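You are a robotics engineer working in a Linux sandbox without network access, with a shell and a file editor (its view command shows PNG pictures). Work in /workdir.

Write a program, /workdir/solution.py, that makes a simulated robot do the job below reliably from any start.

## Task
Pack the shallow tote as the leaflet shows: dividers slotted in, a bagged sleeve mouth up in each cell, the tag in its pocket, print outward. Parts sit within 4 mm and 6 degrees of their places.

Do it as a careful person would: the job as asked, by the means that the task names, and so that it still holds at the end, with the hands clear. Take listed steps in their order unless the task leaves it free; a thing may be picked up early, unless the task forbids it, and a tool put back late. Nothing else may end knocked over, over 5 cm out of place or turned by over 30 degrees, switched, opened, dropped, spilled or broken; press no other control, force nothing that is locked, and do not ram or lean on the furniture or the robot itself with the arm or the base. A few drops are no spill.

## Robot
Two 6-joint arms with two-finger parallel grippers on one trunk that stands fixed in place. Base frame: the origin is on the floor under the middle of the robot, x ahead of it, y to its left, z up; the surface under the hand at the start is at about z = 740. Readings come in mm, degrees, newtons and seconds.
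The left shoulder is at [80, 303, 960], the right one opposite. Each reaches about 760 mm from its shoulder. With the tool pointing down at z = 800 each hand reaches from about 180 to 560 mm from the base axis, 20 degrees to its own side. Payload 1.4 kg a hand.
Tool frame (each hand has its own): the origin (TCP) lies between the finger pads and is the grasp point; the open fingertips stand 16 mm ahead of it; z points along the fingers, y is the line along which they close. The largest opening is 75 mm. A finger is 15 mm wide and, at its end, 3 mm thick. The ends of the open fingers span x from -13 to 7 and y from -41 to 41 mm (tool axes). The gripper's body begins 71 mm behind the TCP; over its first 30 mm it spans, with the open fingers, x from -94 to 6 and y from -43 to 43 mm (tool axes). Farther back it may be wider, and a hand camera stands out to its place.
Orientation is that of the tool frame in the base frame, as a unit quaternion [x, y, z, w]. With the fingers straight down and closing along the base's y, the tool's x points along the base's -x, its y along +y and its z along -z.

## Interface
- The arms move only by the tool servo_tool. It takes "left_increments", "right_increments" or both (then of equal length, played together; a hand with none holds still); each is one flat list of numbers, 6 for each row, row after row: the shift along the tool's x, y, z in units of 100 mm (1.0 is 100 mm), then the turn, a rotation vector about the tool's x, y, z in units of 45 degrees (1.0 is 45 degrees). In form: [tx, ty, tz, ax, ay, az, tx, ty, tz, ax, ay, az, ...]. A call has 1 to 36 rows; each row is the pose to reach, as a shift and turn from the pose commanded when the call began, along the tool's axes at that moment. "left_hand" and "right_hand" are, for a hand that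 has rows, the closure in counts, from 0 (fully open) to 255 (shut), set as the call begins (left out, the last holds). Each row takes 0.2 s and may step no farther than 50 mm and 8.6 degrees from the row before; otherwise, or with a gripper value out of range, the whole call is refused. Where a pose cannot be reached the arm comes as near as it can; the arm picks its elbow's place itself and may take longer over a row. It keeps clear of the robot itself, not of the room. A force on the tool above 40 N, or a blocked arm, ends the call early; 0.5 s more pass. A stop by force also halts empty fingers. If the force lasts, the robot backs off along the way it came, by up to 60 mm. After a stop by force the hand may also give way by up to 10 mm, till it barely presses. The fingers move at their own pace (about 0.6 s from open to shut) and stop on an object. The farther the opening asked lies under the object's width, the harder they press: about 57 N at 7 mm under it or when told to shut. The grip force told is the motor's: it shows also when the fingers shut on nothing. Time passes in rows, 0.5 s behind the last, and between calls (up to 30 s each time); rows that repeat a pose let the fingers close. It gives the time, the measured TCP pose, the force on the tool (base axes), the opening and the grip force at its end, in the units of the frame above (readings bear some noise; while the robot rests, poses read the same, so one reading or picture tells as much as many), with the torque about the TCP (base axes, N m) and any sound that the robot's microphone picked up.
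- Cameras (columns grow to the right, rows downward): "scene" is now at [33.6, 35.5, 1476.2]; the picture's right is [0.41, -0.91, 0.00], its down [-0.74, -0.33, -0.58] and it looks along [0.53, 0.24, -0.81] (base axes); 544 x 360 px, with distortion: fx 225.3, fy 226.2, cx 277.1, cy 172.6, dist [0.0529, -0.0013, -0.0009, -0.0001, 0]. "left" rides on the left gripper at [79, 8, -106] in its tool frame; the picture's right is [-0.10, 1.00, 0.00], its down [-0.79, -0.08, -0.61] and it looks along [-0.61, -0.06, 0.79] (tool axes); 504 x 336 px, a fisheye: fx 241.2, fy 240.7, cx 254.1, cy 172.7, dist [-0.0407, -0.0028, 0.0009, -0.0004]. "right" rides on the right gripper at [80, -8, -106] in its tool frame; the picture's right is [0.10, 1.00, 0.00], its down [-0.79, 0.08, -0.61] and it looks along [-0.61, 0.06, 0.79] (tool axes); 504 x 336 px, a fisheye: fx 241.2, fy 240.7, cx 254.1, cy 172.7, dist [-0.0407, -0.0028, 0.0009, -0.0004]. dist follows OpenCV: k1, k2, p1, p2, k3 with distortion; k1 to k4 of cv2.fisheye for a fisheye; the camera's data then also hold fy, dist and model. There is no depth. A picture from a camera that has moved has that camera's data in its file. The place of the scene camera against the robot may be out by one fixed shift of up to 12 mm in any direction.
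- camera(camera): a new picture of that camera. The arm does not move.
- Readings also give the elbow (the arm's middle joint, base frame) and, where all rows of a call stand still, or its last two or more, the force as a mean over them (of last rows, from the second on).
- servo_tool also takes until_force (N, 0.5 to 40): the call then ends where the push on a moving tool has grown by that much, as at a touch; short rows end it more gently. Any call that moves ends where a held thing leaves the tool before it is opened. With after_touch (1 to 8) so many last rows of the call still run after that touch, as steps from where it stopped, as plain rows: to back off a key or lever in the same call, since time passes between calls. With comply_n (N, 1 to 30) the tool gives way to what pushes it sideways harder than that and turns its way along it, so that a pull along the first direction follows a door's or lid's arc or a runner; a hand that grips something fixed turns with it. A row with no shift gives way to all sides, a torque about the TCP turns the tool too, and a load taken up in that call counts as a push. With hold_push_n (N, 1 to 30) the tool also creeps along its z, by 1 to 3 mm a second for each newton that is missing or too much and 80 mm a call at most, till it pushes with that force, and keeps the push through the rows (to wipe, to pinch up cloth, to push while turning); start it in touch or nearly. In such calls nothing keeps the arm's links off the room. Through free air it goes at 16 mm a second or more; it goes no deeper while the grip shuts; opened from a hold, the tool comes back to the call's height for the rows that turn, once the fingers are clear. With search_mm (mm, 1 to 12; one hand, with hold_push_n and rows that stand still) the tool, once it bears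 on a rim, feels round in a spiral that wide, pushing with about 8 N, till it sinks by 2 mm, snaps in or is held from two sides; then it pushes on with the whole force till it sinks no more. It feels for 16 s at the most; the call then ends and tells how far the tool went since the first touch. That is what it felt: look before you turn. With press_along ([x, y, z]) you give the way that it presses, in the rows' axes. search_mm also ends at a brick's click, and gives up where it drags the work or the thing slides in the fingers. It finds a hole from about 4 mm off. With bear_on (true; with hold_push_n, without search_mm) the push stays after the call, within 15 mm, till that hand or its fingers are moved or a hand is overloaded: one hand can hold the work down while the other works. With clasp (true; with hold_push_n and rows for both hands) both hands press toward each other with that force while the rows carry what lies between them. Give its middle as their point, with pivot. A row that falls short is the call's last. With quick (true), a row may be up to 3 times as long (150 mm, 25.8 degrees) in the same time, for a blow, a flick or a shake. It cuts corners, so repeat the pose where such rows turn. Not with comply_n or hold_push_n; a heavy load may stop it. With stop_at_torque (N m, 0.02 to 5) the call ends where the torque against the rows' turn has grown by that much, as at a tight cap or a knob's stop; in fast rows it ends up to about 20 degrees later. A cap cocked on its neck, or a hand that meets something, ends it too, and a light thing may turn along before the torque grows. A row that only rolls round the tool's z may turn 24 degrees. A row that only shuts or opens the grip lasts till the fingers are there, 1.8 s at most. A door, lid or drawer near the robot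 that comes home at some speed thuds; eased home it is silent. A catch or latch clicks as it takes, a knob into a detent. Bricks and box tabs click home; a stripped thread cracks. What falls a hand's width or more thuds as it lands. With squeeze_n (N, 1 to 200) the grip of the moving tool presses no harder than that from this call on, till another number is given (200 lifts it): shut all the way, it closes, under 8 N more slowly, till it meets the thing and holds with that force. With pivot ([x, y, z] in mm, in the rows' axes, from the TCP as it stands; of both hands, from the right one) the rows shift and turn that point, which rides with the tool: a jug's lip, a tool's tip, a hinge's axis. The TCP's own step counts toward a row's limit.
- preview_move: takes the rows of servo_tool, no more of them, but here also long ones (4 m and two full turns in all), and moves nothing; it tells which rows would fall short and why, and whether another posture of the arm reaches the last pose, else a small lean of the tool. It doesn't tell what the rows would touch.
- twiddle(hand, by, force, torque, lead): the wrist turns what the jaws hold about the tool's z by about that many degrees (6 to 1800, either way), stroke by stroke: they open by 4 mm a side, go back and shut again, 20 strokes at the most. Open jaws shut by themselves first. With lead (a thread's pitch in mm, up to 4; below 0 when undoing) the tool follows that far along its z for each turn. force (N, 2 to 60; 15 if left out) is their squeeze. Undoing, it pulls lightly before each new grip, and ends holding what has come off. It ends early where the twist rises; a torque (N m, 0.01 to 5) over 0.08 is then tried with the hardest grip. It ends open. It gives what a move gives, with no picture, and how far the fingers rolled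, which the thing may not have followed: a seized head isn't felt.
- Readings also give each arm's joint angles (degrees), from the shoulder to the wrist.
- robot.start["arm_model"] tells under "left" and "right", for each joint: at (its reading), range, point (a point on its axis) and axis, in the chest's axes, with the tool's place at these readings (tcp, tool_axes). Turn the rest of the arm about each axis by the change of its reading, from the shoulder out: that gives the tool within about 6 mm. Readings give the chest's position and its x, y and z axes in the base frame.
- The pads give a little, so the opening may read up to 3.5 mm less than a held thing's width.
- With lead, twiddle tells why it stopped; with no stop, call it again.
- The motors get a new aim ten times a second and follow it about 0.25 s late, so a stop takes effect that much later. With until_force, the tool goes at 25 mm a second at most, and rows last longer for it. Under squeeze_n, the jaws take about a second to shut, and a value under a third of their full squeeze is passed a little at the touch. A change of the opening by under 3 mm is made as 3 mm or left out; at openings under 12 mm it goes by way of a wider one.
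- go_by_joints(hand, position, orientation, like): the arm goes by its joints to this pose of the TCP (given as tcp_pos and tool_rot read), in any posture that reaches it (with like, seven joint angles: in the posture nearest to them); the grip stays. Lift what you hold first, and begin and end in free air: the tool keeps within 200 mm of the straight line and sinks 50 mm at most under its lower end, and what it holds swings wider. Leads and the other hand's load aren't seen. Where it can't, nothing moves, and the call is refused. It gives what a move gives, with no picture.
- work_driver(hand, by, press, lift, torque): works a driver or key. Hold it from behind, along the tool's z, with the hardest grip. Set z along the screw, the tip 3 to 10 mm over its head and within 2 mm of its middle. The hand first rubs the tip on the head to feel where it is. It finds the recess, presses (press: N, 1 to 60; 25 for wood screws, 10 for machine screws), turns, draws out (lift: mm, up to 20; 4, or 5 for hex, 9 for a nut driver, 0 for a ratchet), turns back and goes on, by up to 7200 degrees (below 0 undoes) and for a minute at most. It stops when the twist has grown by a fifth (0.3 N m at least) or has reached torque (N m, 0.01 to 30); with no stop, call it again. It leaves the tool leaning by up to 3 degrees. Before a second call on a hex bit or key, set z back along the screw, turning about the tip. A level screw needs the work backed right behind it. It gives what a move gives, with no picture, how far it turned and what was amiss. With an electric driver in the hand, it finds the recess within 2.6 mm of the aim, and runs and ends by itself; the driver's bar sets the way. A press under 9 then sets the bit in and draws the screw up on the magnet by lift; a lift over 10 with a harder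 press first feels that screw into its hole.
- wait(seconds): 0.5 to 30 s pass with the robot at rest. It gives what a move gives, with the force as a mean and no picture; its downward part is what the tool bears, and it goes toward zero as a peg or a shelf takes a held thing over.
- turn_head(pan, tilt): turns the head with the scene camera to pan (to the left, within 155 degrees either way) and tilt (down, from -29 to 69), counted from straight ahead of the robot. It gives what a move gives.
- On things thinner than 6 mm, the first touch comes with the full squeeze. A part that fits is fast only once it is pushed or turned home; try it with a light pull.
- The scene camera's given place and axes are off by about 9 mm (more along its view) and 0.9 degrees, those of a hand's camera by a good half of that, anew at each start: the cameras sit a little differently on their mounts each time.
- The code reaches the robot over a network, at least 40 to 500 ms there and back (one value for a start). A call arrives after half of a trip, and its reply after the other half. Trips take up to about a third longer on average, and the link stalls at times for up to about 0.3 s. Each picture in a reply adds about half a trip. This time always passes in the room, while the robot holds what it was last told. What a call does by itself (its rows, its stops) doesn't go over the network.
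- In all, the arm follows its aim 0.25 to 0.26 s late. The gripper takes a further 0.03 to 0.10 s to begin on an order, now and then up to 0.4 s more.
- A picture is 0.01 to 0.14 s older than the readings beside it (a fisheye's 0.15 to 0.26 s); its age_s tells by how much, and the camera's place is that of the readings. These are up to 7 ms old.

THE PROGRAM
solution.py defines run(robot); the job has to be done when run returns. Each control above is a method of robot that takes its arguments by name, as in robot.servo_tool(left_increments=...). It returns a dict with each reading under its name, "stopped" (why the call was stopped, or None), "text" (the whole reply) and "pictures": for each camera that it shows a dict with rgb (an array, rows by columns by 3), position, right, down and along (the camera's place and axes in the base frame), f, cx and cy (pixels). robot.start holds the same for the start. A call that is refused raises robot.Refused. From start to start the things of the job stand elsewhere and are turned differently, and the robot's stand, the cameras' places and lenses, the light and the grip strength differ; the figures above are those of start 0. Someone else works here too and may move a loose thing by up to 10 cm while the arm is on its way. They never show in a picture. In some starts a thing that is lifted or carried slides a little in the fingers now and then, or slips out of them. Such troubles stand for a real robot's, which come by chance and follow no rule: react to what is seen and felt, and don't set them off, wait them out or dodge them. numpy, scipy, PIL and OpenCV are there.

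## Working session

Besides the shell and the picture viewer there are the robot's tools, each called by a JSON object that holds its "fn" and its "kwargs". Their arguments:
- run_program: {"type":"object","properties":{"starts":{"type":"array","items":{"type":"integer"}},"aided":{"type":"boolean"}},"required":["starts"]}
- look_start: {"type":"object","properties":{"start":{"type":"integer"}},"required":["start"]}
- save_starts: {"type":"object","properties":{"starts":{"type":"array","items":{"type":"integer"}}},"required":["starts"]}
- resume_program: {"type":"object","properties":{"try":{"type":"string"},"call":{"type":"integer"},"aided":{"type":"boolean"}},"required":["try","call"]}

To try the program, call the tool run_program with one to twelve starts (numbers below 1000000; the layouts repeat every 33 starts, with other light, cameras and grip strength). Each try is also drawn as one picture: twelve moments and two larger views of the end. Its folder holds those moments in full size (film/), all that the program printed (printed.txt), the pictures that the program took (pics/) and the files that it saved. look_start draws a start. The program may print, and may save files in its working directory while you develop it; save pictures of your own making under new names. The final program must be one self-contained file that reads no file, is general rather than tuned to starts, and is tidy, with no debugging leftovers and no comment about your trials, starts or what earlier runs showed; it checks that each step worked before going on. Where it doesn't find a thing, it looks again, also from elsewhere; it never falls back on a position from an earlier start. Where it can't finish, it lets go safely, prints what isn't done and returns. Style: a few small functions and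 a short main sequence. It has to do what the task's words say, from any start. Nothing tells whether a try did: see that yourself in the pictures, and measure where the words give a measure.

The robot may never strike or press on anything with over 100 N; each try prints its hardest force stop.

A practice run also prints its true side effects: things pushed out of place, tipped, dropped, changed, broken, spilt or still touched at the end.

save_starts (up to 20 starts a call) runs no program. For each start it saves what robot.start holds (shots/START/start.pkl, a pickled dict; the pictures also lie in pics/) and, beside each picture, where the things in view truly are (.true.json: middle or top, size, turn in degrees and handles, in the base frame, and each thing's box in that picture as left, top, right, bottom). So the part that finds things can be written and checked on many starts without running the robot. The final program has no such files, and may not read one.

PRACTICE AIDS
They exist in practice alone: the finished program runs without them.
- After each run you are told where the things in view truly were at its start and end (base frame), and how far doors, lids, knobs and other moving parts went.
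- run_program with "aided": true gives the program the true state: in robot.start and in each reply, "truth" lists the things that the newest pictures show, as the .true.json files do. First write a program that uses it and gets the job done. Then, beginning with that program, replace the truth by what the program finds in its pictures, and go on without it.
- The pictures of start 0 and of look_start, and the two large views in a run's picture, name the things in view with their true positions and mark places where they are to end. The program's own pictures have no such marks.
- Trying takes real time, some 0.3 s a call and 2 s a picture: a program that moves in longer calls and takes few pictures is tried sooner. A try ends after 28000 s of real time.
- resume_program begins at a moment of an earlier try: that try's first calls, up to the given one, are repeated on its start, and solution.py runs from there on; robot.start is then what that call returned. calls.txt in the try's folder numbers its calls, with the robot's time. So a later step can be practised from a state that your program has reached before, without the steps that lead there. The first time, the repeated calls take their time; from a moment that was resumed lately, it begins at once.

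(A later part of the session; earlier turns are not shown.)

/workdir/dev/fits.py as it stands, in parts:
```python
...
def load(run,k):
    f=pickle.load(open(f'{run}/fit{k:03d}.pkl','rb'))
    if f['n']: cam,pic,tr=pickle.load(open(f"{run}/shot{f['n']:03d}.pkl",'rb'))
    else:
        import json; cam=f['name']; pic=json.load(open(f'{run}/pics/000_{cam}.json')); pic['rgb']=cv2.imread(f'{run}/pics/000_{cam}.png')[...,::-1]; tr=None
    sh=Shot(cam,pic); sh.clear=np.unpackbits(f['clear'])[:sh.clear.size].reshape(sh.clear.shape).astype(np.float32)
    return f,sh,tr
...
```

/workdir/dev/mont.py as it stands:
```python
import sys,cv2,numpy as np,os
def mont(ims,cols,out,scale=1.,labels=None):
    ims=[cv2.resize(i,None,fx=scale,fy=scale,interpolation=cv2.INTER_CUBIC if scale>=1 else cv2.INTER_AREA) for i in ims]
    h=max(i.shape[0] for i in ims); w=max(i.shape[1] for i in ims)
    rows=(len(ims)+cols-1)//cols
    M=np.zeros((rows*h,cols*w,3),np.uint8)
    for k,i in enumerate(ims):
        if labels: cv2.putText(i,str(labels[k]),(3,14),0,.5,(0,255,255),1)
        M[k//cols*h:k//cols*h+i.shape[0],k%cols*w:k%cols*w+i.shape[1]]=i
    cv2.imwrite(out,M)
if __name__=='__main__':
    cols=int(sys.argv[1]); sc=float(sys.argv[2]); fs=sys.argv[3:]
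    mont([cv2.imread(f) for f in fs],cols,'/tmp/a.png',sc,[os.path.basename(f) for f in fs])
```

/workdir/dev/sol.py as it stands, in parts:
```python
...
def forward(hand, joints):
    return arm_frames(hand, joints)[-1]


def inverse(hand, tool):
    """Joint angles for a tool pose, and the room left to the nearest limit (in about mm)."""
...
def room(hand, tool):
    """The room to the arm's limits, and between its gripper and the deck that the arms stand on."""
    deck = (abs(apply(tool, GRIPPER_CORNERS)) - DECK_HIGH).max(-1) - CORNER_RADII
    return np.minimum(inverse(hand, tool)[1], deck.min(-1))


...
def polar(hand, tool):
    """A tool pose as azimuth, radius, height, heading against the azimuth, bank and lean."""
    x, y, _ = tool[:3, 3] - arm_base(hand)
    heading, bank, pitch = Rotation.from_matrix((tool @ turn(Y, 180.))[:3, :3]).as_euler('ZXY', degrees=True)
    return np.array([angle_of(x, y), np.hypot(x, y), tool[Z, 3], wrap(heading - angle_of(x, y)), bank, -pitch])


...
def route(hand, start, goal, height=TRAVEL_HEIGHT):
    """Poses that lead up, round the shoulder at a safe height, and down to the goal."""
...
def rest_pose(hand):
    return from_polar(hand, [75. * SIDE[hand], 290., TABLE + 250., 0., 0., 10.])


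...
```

View /tmp/a.png

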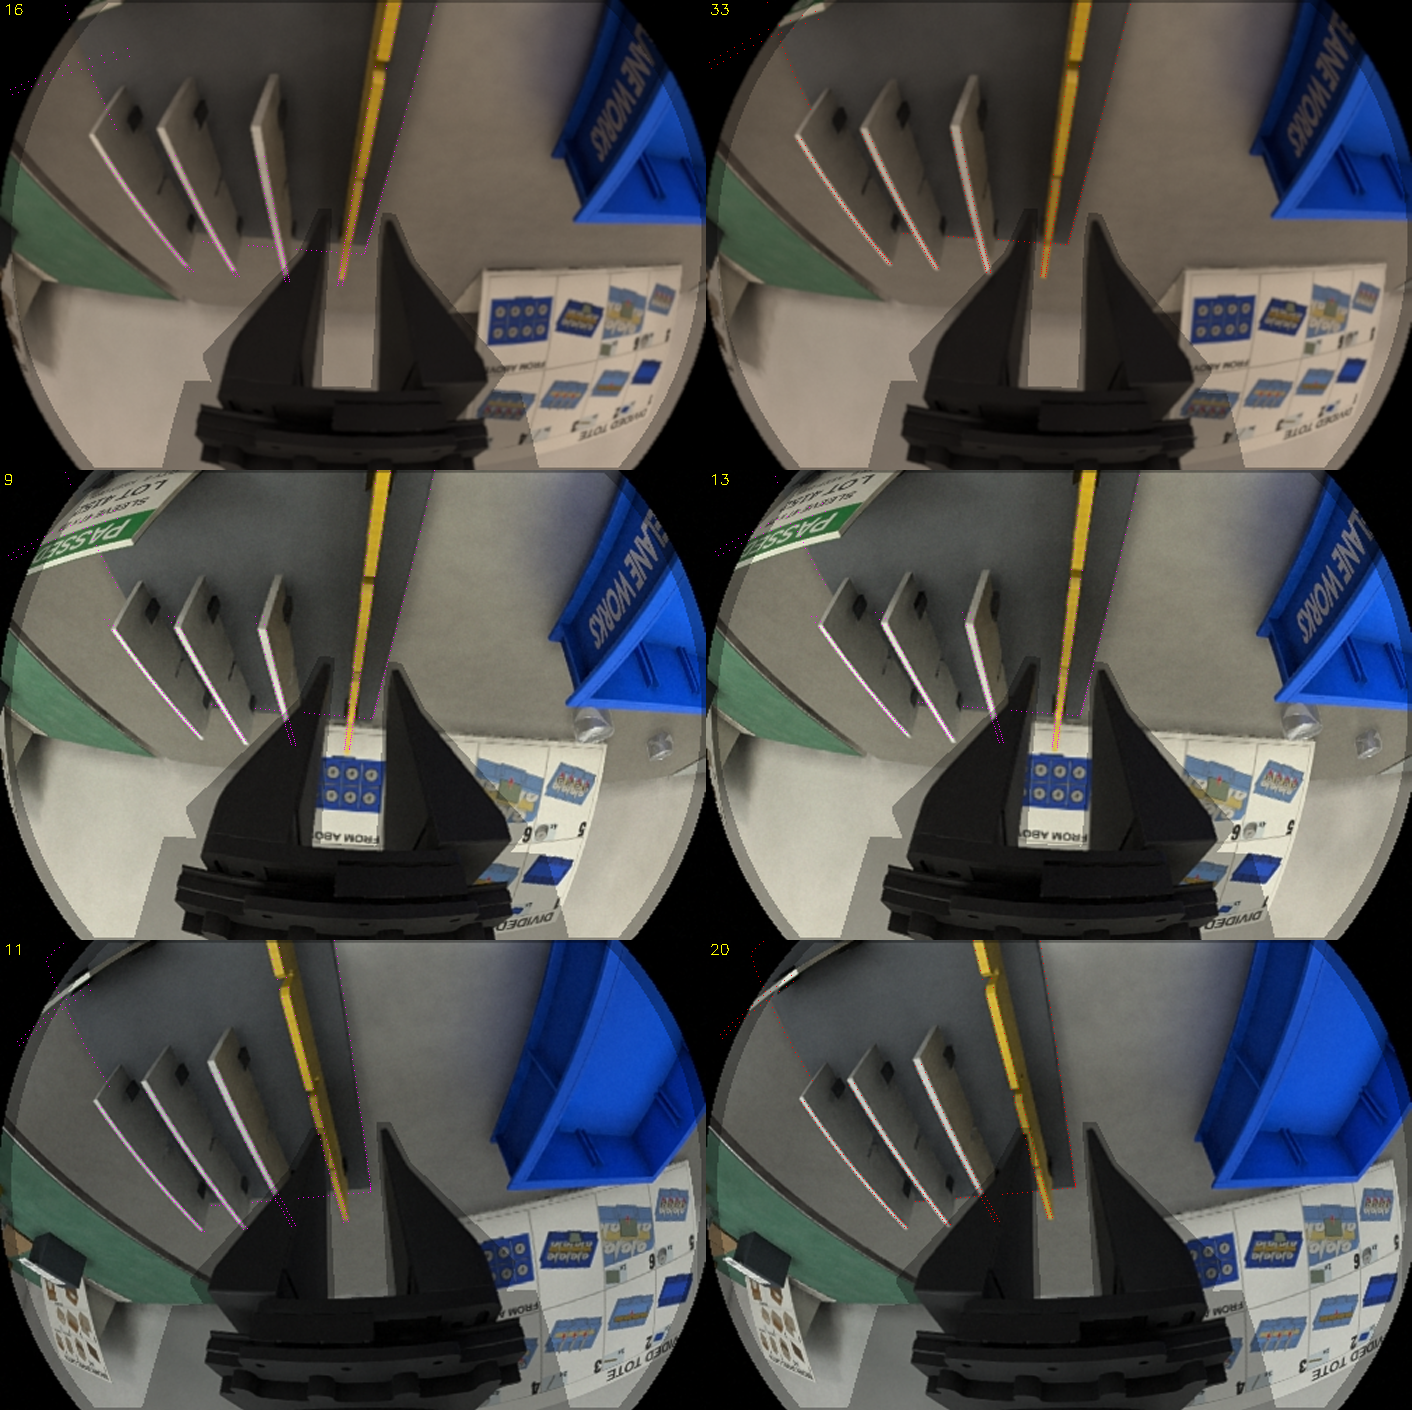

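```bash
cd /workdir; grep -B5 -E "!! (set_in_cell|check_sleeves) the tote" runs/019_start43/log.txt runs/019_start57/log.txt -h | cut -c1-150; grep -A60 "!! check_sleeves" runs/019_start43/log.txt | grep -E " s (tote|stand)|==|!!" | head -20| cut -c1-150;  grep -E " s (tote|stand)" runs/019_start43/log.txt | tail -12 | cut -c1-130
```

```text
[307 t621] f279 l tote ok 29 0.52/0.04 [0 0 0 0 -0.1 0] m0.6 [452.6 28.9 92.7]
[307 t621] f280 l part ok 58 0.64/0.62 [-0.4 0 0.1 0 0 0] m0.3 seat [-2 -1.7 5 -0.4 -0.1 0.4] err [-11 4 1] tilt 0/0
[308 t624] mv l 3 [403 131 774] miss [-0.4 -0.6 2.6] [0 -0.3 0] room 111 w 47.2 
[309 t624] f281 l tote FAIL 39 0.55/0.16 [-0.8 0.1 0.3 -0.1 0 -0.1] m0.7 [452.6 28.9 92.7]
[309 t624] f282 l tote FAIL 39 0.55/0.16 [-0.9 0.1 0.2 -0.1 0 -0.1] m0.2 [452.6 28.9 92.7]
[309 t624] !! set_in_cell the tote is not where it was
--
[316 t644] f290 l tote ok 31 0.55/0.04 [0 0.1 0.1 0 0 0] m0.4 [453.6 28.2 92.9]
[316 t644] f291 l part ok 59 0.70/0.70 [-0.3 0 0 0 0.1 0] m0.2 seat [-3.2 -2 6.1 -0.6 0.3 0] err [-11 4 1] tilt 1/1
[317 t646] mv l 3 [404 130 774] miss [0.4 0.4 2.4] [-0.1 -0.1 0.2] room 111 w 47.2 
[318 t646] f292 l tote FAIL 43 0.61/0.26 [-1.3 1 0.1 0 0 -0.2] m0.7 [453.6 28.2 92.9]
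[318 t646] f293 l tote FAIL 43 0.61/0.26 [-1.3 1 0.1 0 0 -0.2] m0.2 [453.6 28.2 92.9]
[318 t646] !! set_in_cell the tote is not where it was
--
[434 t868] f380 l part ok 86 0.58/0.47 [-0.9 -0.3 -0.3 0 0.1 0] m0.7 seat [-0.9 -0.3 -0.2 0 0.1 0] err [0 -5 0] tilt 0/0
[434 t868] == check_sleeves step 12
[435 t872] mv l 9 [387 66 889] miss [3.1 -1 5.1] [1.6 -2.1 0.1] room 5 w 58.0 
[436 t872] f381 l tote FAIL 0 0.00/0.00 [0 0 0 0 0 0] m0.0 [463 90.3 13.3]
[436 t872] f382 l tote FAIL 36 0.45/0.00 [8.1 -17.6 16.9 -2 -2 0] m3.2 [463 90.3 13.3]
[436 t872] !! check_sleeves the tote is not where it was
--
[319 t639] grip left 0.0 46.9
[319 t639] == set_in_cell step 11
[320 t644] mv l 19 [460 78 843] miss [-2.2 0.7 -4.2] [1 -0.2 -0.1] room 45 w 46.9 
[321 t644] f302 l tote FAIL 39 0.51/0.00 [-0.1 -0.5 -0.3 -0.1 0 -0.1] m0.5 [393.7 -15.5 77.9]
[321 t644] f303 l tote FAIL 39 0.51/0.00 [0 -0.3 -0.4 0 0 -0.1] m0.1 [393.7 -15.5 77.9]
[321 t644] !! set_in_cell the tote is not where it was
[436 t872] !! check_sleeves the tote is not where it was
[436 t872] == recover step 12
[436 t872] == survey step 12
[439 t880] f383 s tote ok 156 0.99/0.99 [0.3 2.5 0.1 0 0 0] m0.3 [456.7 93.6 13.8]
[439 t880] f384 s stand ok 217 0.92/0.90 [-0.1 0 0.1 0 0 0] m0.2 [528.6 -312.5 350.6]
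[439 t880] == check_sleeves step 12
[448 t900] == take_flat step 12
[455 t914] == insert_flat step 12
[462 t926] f409 s tote ok 76 1.00/1.00 [-0.7 0.6 0 0 0 0] m1.1 [457.9 91.9 13.3]
[462 t926] == slide_into_pocket step 12
[312 t633] f283 s tote ok 175 0.98/0.97 [0.2 -2.4 0.1 0 0 -0.1] m0.3 [453.1 29.9 92.7]
[312 t633] f284 s stand ok 219 0.93/0.91 [-0.2 0.1 0.2 0 0 0] m0.3 [528.4 -312.4 350.7]
[321 t655] f294 s tote ok 175 0.98/0.97 [0.2 -2.4 0.1 0 0 -0.1] m0.2 [453.1 29.9 92.7]
[321 t655] f295 s stand ok 219 0.93/0.91 [-0.1 0.1 0.2 0 0 0] m0.2 [528.4 -312.3 350.7]
[340 t691] f313 s tote ok 177 0.99/0.99 [0.1 -2.5 0.1 0 0 -0.1] m0.2 [452.7 30.2 92.8]
[340 t691] f314 s stand ok 220 0.93/0.91 [-0.1 0 0.1 0 0 0] m0.2 [528.2 -312.1 350.7]
[439 t880] f383 s tote ok 156 0.99/0.99 [0.3 2.5 0.1 0 0 0] m0.3 [456.7 93.6 13.8]
[439 t880] f384 s stand ok 217 0.92/0.90 [-0.1 0 0.1 0 0 0] m0.2 [528.6 -312.5 350.6]
[462 t926] f409 s tote ok 76 1.00/1.00 [-0.7 0.6 0 0 0 0] m1.1 [457.9 91.9 13.3]
[469 t936] f421 s tote ok 65 1.00/1.00 [-0.2 0.3 0 0 0 0] m0.5 [457.7 91.8 13.3]
[485 t963] f441 s tote FAIL 19 0.19/0.00 [0.1 -14.7 0 0 0 0.5] m1.2 [396.4 77.5 103.1]
[492 t970] f442 s tote FAIL 19 0.19/0.00 [0.3 26.6 0 0 0 -0.7] m2.2 [385 74.6 284.4]
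```

```bash
cd /workdir; sed -n '/^\[469 /,/^\[492 /p' runs/019_start43/log.txt | cut -c1-150 | grep -v "tote ok"; python dev/fits.py 019_start43 3 1 281 292 381 382 441 442; cp /tmp/a.png /tmp/b.png; python dev/fits.py 019_start57 3 1 302;  python -c "
import cv2,numpy as np
a,b=cv2.imread('/tmp/b.png'),cv2.imread('/tmp/a.png'); c=np.zeros((b.shape[0],a.shape[1],3),np.uint8); c[:,:b.shape[1]]=b[:,:a.shape[1]]
cv2.imwrite('/tmp/a.png',np.vstack([a,c]))"
```

```text
[469 t936] f424 l part FAIL 0 0.00/0.00 [0 0 0 0 0 0] m0.0 seat [1 0.5 -1.9 -0.1 -0.2 0] err [-4 0 -2] tilt 1/0
[469 t936] f425 l part FAIL 0 0.00/0.00 [0 0 0 0 0 0] m0.0 seat [1 0.5 -1.9 -0.1 -0.2 0] err [-4 0 -2] tilt 1/0
[469 t936] f426 l part FAIL 0 0.00/0.00 [0 0 0 0 0 0] m0.0 seat [1 0.5 -1.9 -0.1 -0.2 0] err [-4 0 -2] tilt 1/0
[469 t936] f427 s part FAIL 0 0.00/0.00 [0 0 0 0 0 0] m0.0 seat [1 0.5 -1.9 -0.1 -0.2 0] err [-4 0 -2] tilt 1/0
[469 t936] f428 s part FAIL 0 0.00/0.00 [0 0 0 0 0 0] m0.0 seat [1 0.5 -1.9 -0.1 -0.2 0] err [-4 0 -2] tilt 1/0
[469 t936] f429 r part FAIL 12 0.52/0.52 [-0.2 0.2 0.8 0 0.3 -0.1] m0.6 seat [1 0.5 -1.9 -0.1 -0.2 0] err [-4 0 -2] tilt 1/0
[469 t936] f430 r part FAIL 12 0.52/0.52 [-0.2 0.2 0.8 0 0.3 -0.1] m0.6 seat [1 0.5 -1.9 -0.1 -0.2 0] err [-4 0 -2] tilt 1/0
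[470 t939] grip right 13.0 12.6
[471 t942] mv r 7 [480 -7 876] miss [-0.7 -0.1 -2.2] [-0.1 -0.1 -0.1] room 58 w 12.6 c
[471 t942] == check_seated step 12
[473 t942] f435 l part ok 44 0.92/0.92 [-0.2 1.3 -2.2 0.8 0 0] m1.9 seat [-0.1 1.3 -2.1 0.7 0 0] err [-6 1 -2] tilt 0/1
[473 t942] f436 r part ok 40 0.59/0.59 [0.3 -0.4 -0.4 -1 -0.2 0.3] m1.5 seat [0.2 1 -2.7 -0.2 -0.1 0.3] err [-5 1 -3] tilt 0/0
[473 t942] == check_sleeves step 13
[475 t946] mv l 24 [135 580 990] miss [197.3 -468 -67.7] [4.5 7.2 -12.3] room 48 w 58.0 
[476 t954] mv r 31 [135 -580 990] miss [2.5 -1.6 -3.8] [-0.4 -0.1 -0.3] room 48 w 12.6 
[477 t955] mv l 14 [382 67 889] miss [-48.6 43.9 32.6] [8.3 -12.4 -66.5] room 4 w 58.0 
[478 t955] f439 l part ok 89 0.52/0.48 [1.7 1.8 0.1 0 0 0] m0.8 seat [1.7 1.8 0 0 0 0] err [2 6 0] tilt 0/0
[478 t955] f440 l part ok 40 0.47/0.36 [-3.6 -4.8 0 0 0 0] m2.0 seat [-3.5 -4.8 0 0 0 0] err [-5 1 0] tilt 0/0
[478 t955] == recover step 12
[478 t955] == survey step 12
[479 t957] mv l 22 [135 580 990] miss [198 -469.8 -67.7] [4.3 7.2 -12.1] room 5 w 58.0 
[485 t963] f441 s tote FAIL 19 0.19/0.00 [0.1 -14.7 0 0 0 0.5] m1.2 [396.4 77.5 103.1]
[485 t963] !! survey the tote and the stand were not both found
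[485 t963] !! recover the tote and the stand were not both found
[485 t963] == recover step 12
[485 t963] == survey step 12
[486 t964] mv l 23 [135 580 990] miss [200.9 -472.6 -69.2] [3.9 7.5 -12.1] room 4 w 58.0 
[492 t970] f442 s tote FAIL 19 0.19/0.00 [0.3 26.6 0 0 0 -0.7] m2.2 [385 74.6 284.4]
```

View /tmp/a.png

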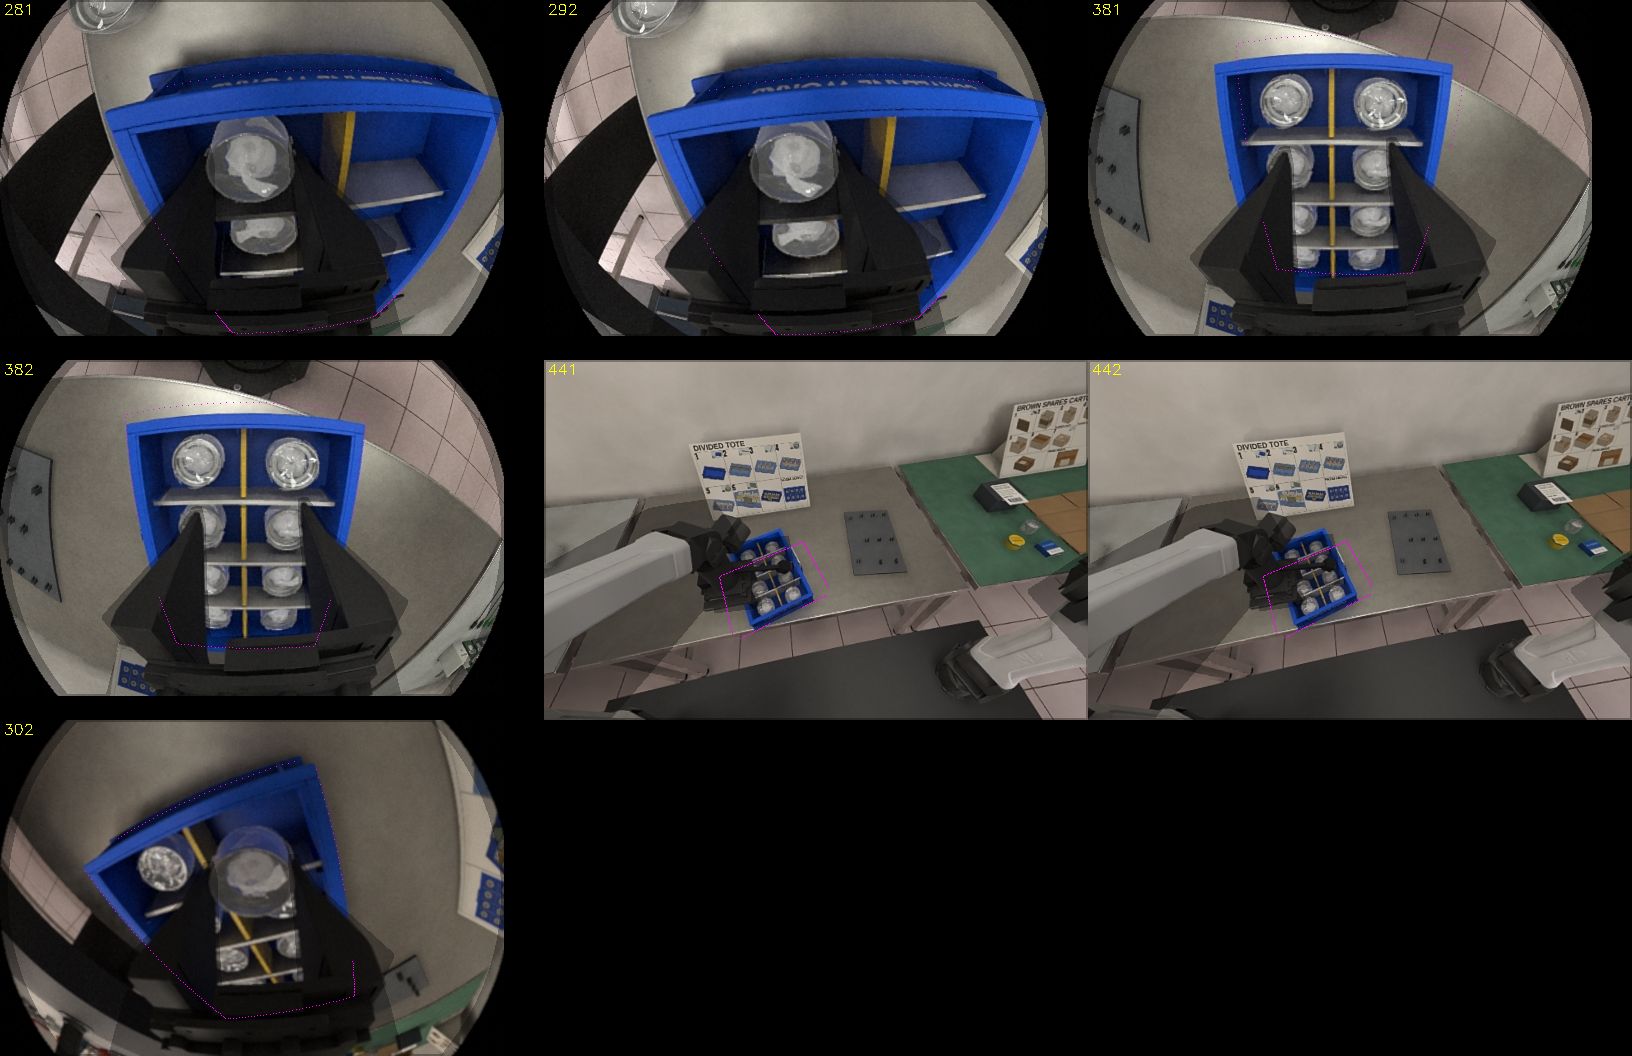

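```bash
cd /workdir; sed -n '/^\[45[4-9] /,/^\[466 /p' runs/019_start43/log.txt | grep -E "mv|==|grip" | cut -c1-150; sed -n '455,490p' runs/019_start43/calls.txt | cut -c1-150; python - <<'E'
import sys,pickle; sys.path.insert(0,'dev')
from sol import *
np.set_printoptions(precision=1,suppress=True,linewidth=200)
for k in (405,412,435,439,441,442):
    f=pickle.load(open(f'runs/019_start43/fit{k:03d}.pkl','rb')); j=f['joints']['left']; print(k,f['n'],j,polar('left',forward('left',j)),room('left',forward('left',j)))
f=pickle.load(open(f'runs/019_start43/fit435.pkl','rb')); t=forward('left',f['joints']['left'])
r=route('left',t,rest_pose('left')); print(np.c_[inverse('left',r)[0],room('left',r),r[:,:3,3]][:8])
E
```

```text
[454 t912] grip right 0.0 1.6
[455 t914] mv r 6 [411 -336 858] miss [0.1 -1.1 -1] [-0.3 0 0.3] room 47 w 1.6 c
[455 t914] == insert_flat step 12
[456 t919] mv r 20 [482 -7 896] miss [1 -1.1 2.8] [0.4 -0.2 0.2] room 44 w 1.6 
[459 t926] mv l 20 [447 140 1019] miss [-16.4 -19.8 -90.2] [-39.4 -3 -128.6] room 37 w 58.0 
[462 t926] == slide_into_pocket step 12
[463 t930] mv r 3 [480 -14 878] miss [0.1 -2.2 -2] [0.1 0.3 0.2] room 51 w 1.6 
[465 t933] mv r 9 [479 -7 857] miss [-0.1 0.2 1] [0 0 -0.3] room 60 w 1.6 c
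[466 t936] mv r 8 [479 -8 819] miss [0.7 0.5 1] [0 -0.2 -0.2] room 64 w 1.6 c
455 914.1 s servo_tool
456 919.4 s servo_tool
457 919.8 s camera
458 923.2 s servo_tool
459 926.1 s servo_tool
460 926.4 s camera
461 926.9 s camera
462 927.4 s camera
463 929.5 s servo_tool
464 929.8 s camera
465 933.1 s servo_tool
466 936.0 s servo_tool
467 936.3 s camera
468 936.9 s camera
469 937.3 s camera
470 938.9 s servo_tool
471 941.7 s servo_tool
472 942.0 s camera
473 942.5 s camera
474 944.6 s servo_tool
475 946.5 s servo_tool
476 954.0 s servo_tool
477 955.0 s servo_tool
478 955.4 s camera
479 957.0 s servo_tool
480 958.4 s turn_head
481 958.7 s camera
482 960.4 s turn_head
483 960.7 s camera
484 962.6 s turn_head
485 962.9 s camera
486 964.3 s servo_tool
487 965.9 s turn_head
488 966.3 s camera
489 968.0 s turn_head
490 968.4 s camera
405 457 [-16.4  35.8  77.5  79.3  -2.   20.3] [-20.  331.5 907.6  23.9   2.5 -12.4] 21.82794001540323
412 462 [-19.2  21.6  91.1  59.7   4.5  77.1] [-23.6 389.9 924.   81.4  -6.4   6.1] 70.71360672876061
435 473 [-19.2  21.6  91.   59.7   4.5  77.1] [-23.6 390.3 924.6  81.4  -6.5   6.1] 70.65677947462606
439 478 [-27.5   7.7 109.6  65.2   4.8 115.9] [-32.2 309.8 919.  120.5   0.2   5.4] 5.36628932760415
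441 485 [-27.8   7.7 109.7  65.2   4.7 116.2] [-32.6 310.1 918.5 120.9   0.2   5.3] 4.43763583089801
442 492 [-27.8   8.9 108.7  65.2   4.3 116.2] [-32.7 314.1 917.1 121.1   0.6   5.1] 4.421759121832878
[[-19.2  21.6  91.   59.7   4.5  77.1  70.7 417.7 143.7 924.6]
 [-14.2  21.   91.   60.3   4.2  72.9  69.4 425.  176.6 927.9]
 [ -9.3  20.4  91.   60.8   3.9  68.9  68.1 429.4 209.6 931.1]
 [ -4.4  19.8  91.1  61.3   3.7  64.8  66.8 430.9 242.5 934.4]
 [  0.5  19.2  91.1  61.8   3.5  60.8  65.5 429.4 274.9 937.7]
 [  5.3  18.5  91.2  62.3   3.2  56.8  64.2 425.2 306.6 940.9]
 [ 10.1  17.8  91.4  62.8   3.   52.9  63.  418.3 337.5 944.2]
 [ 14.9  17.1  91.5  63.3   2.9  49.   61.8 408.8 367.2 947.5]]
```

```bash
cd /workdir; cat > solution.py <<'E'
import numpy as np
def run(robot):
    s = robot.start
    print(s['text'][:1200]); print([k for k in s], s['stopped'])
    r = robot.servo_tool(left_increments=[0.]*6)
    print(r['text'][:700])
E
```

```text
(no output)
```

{"fn": "resume_program", "kwargs": {"try": "019_start43", "call": 458, "aided": true}}

```text
start 43: the program ran to its end; ended at 924 s after 1 calls; force stops 0; side effects: cell tag is still touched; picture: runs/020_start43/film.png
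truly, at the start (base frame, mm): shallow blue tote middle [555.0, 49.0, 770.0], turned 95.0 degrees; long divider middle [547.0, -225.0, 768.0], turned -7.0 degrees; cross divider middle [591.0, -279.0, 768.0], turned -7.0 degrees; cross divider middle [585.0, -326.0, 768.0], turned -7.0 degrees; cross divider middle [579.0, -374.0, 768.0], turned -7.0 degrees; green tote tag middle [420.0, -317.0, 783.0], turned -97.0 degrees; small bagged sleeve middle [400.0, 265.0, 755.0], turned 12.0 degrees; small bagged sleeve middle [381.0, 92.0, 755.0], turned -144.0 degrees; small bagged sleeve middle [321.0, 367.0, 755.0], turned -95.0 degrees; small bagged sleeve middle [568.0, 294.0, 755.0], turned 42.0 degrees; small bagged sleeve middle [450.0, 396.0, 755.0], turned 132.0 degrees; small bagged sleeve middle [361.0, 523.0, 755.0], turned -86.0 degrees; small bagged sleeve middle [351.0, 451.0, 755.0], turned -111.0 degrees; small bagged sleeve middle [637.0, 381.0, 755.0], turned 96.0 degrees; divider stand middle [536.0, -296.0, 753.0], turned -97.0 degrees
truly, at the end (base frame, mm): shallow blue tote middle [446.0, 104.0, 770.0], turned 16.0 degrees; long divider middle [445.0, 107.0, 764.0], turned 16.0 degrees; cross divider middle [446.0, 107.0, 764.0], turned -74.0 degrees; cross divider middle [379.0, 87.0, 764.0], turned -74.0 degrees; cross divider middle [512.0, 126.0, 764.0], turned -74.0 degrees; green tote tag middle [475.0, 14.0, 863.0], turned 16.0 degrees; small bagged sleeve middle [533.0, 182.0, 759.0], turned -155.0 degrees; small bagged sleeve middle [400.0, 142.0, 759.0], turned 95.0 degrees; small bagged sleeve middle [423.0, 54.0, 759.0], turned -82.0 degrees; small bagged sleeve middle [334.0, 123.0, 759.0], turned -138.0 degrees; small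 bagged sleeve middle [489.0, 74.0, 759.0], turned 11.0 degrees; small bagged sleeve middle [467.0, 160.0, 759.0], turned 92.0 degrees; small bagged sleeve middle [357.0, 36.0, 759.0], turned -128.0 degrees; small bagged sleeve middle [556.0, 93.0, 759.0], turned 94.0 degrees; divider stand middle [536.0, -296.0, 753.0], turned -97.0 degrees; tote leaflet middle [859.0, 128.0, 873.0], turned -89.0 degrees
clock: 923.2
left_tcp_pos: [416.0, 113.7, 899.3]
left_tool_rot: [-0.645, 0.761, 0.004, -0.07]
left_ft_force: [-1.1, 0.3, -0.8]
left_wrist_torque: [-0.02, 0.0, 0.05]
left_gripper_width: 58.0
left_finger_force: 0.0
left_joint angles: [18.7, 32.4, 0.0, 82.7, 69.6, 83.3, 99.0]
left_elbow: [212.9, 248.0, 1183.0]
left hand out of reach, approached as far as the arm can: row 12 (row 12: the arm would meet the other arm; short by 9.0 mm and 7.0 degrees)
right_tcp_pos: [471.1, 25.9, 911.4]
right_tool_rot: [-0.149, 0.955, 0.038, 0.252]
right_ft_force: [-0.4, -0.4, 0.6]
right_wrist_torque: [-0.02, 0.03, -0.04]
right_gripper_width: 1.6
right_finger_force: 60.5
right_joint angles: [40.3, 42.3, 0.0, 64.1, 45.9, 100.9, 19.8]
right_elbow: [210.8, -172.0, 1154.9]
left joints allow a turn about the tool's z of: [60.0, 0.0]
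chest position: [-0.1, -0.0, 960.1]
chest axes: [[1.0, 0.0, 0.0], [0.0, 1.0, 0.0], [0.0, 0.0, 1.0]]
head pan, tilt: [8.0, 56.1]
['stopped', 'text', 'clock', 'left_tcp_pos', 'left_tool_rot', 'left_ft_force', 'left_wrist_torque', 'left_gripper_width', 'left_finger_force', 'left_joint angles', 'left_elbow', 'left hand out of reach, approached as far as the arm can', 'right_tcp_pos', 'right_tool_rot', 'right_ft_force', 'right_wrist_torque', 'right_gripper_width', 'right_finger_force', 'right_joint angles', 'right_elbow', "left joints allow a turn about the tool's z of", 'chest position', 'chest axes', 'head pan, tilt', 'truth', 'pictures', 'arm_model'] None
clock: 924.3
left_tcp_pos: [415.9, 113.2, 899.4]
left_tool_rot: [-0.645, 0.761, 0.004, -0.07]
left_ft_force: [1.7, -0.9, 0.4]
left_mean force: [1.86, -0.32, -0.45]
left_wrist_torque: [0.02, 0.03, -0.01]
left_gripper_width: 58.0
left_finger_force: 0.0
left_joint angles: [18.7, 32.4, 0.0, 82.7, 69.5, 83.3, 99.1]
left_elbow: [212.9, 248.0, 1183.0]
right_tcp_pos: [471.1, 25.9, 911.4]
right_tool_rot: [-0.149, 0.955, 0.038, 0.252]
right_ft_force: [0.1, -0.5, 0.3]
right_mean force: [-0.29, -0.36, 0.52]
right_wrist_torque: [-0.01, 0.01, -0.07]
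right_gripper_width: 1.6
right_finger_force: 60.5
right_joint angles: [40.3, 42.3, 0.0, 64.1, 45.9, 100.9, 19.8]
right_elbow: [210.8, -172.0, 1154.9]
left joi
```

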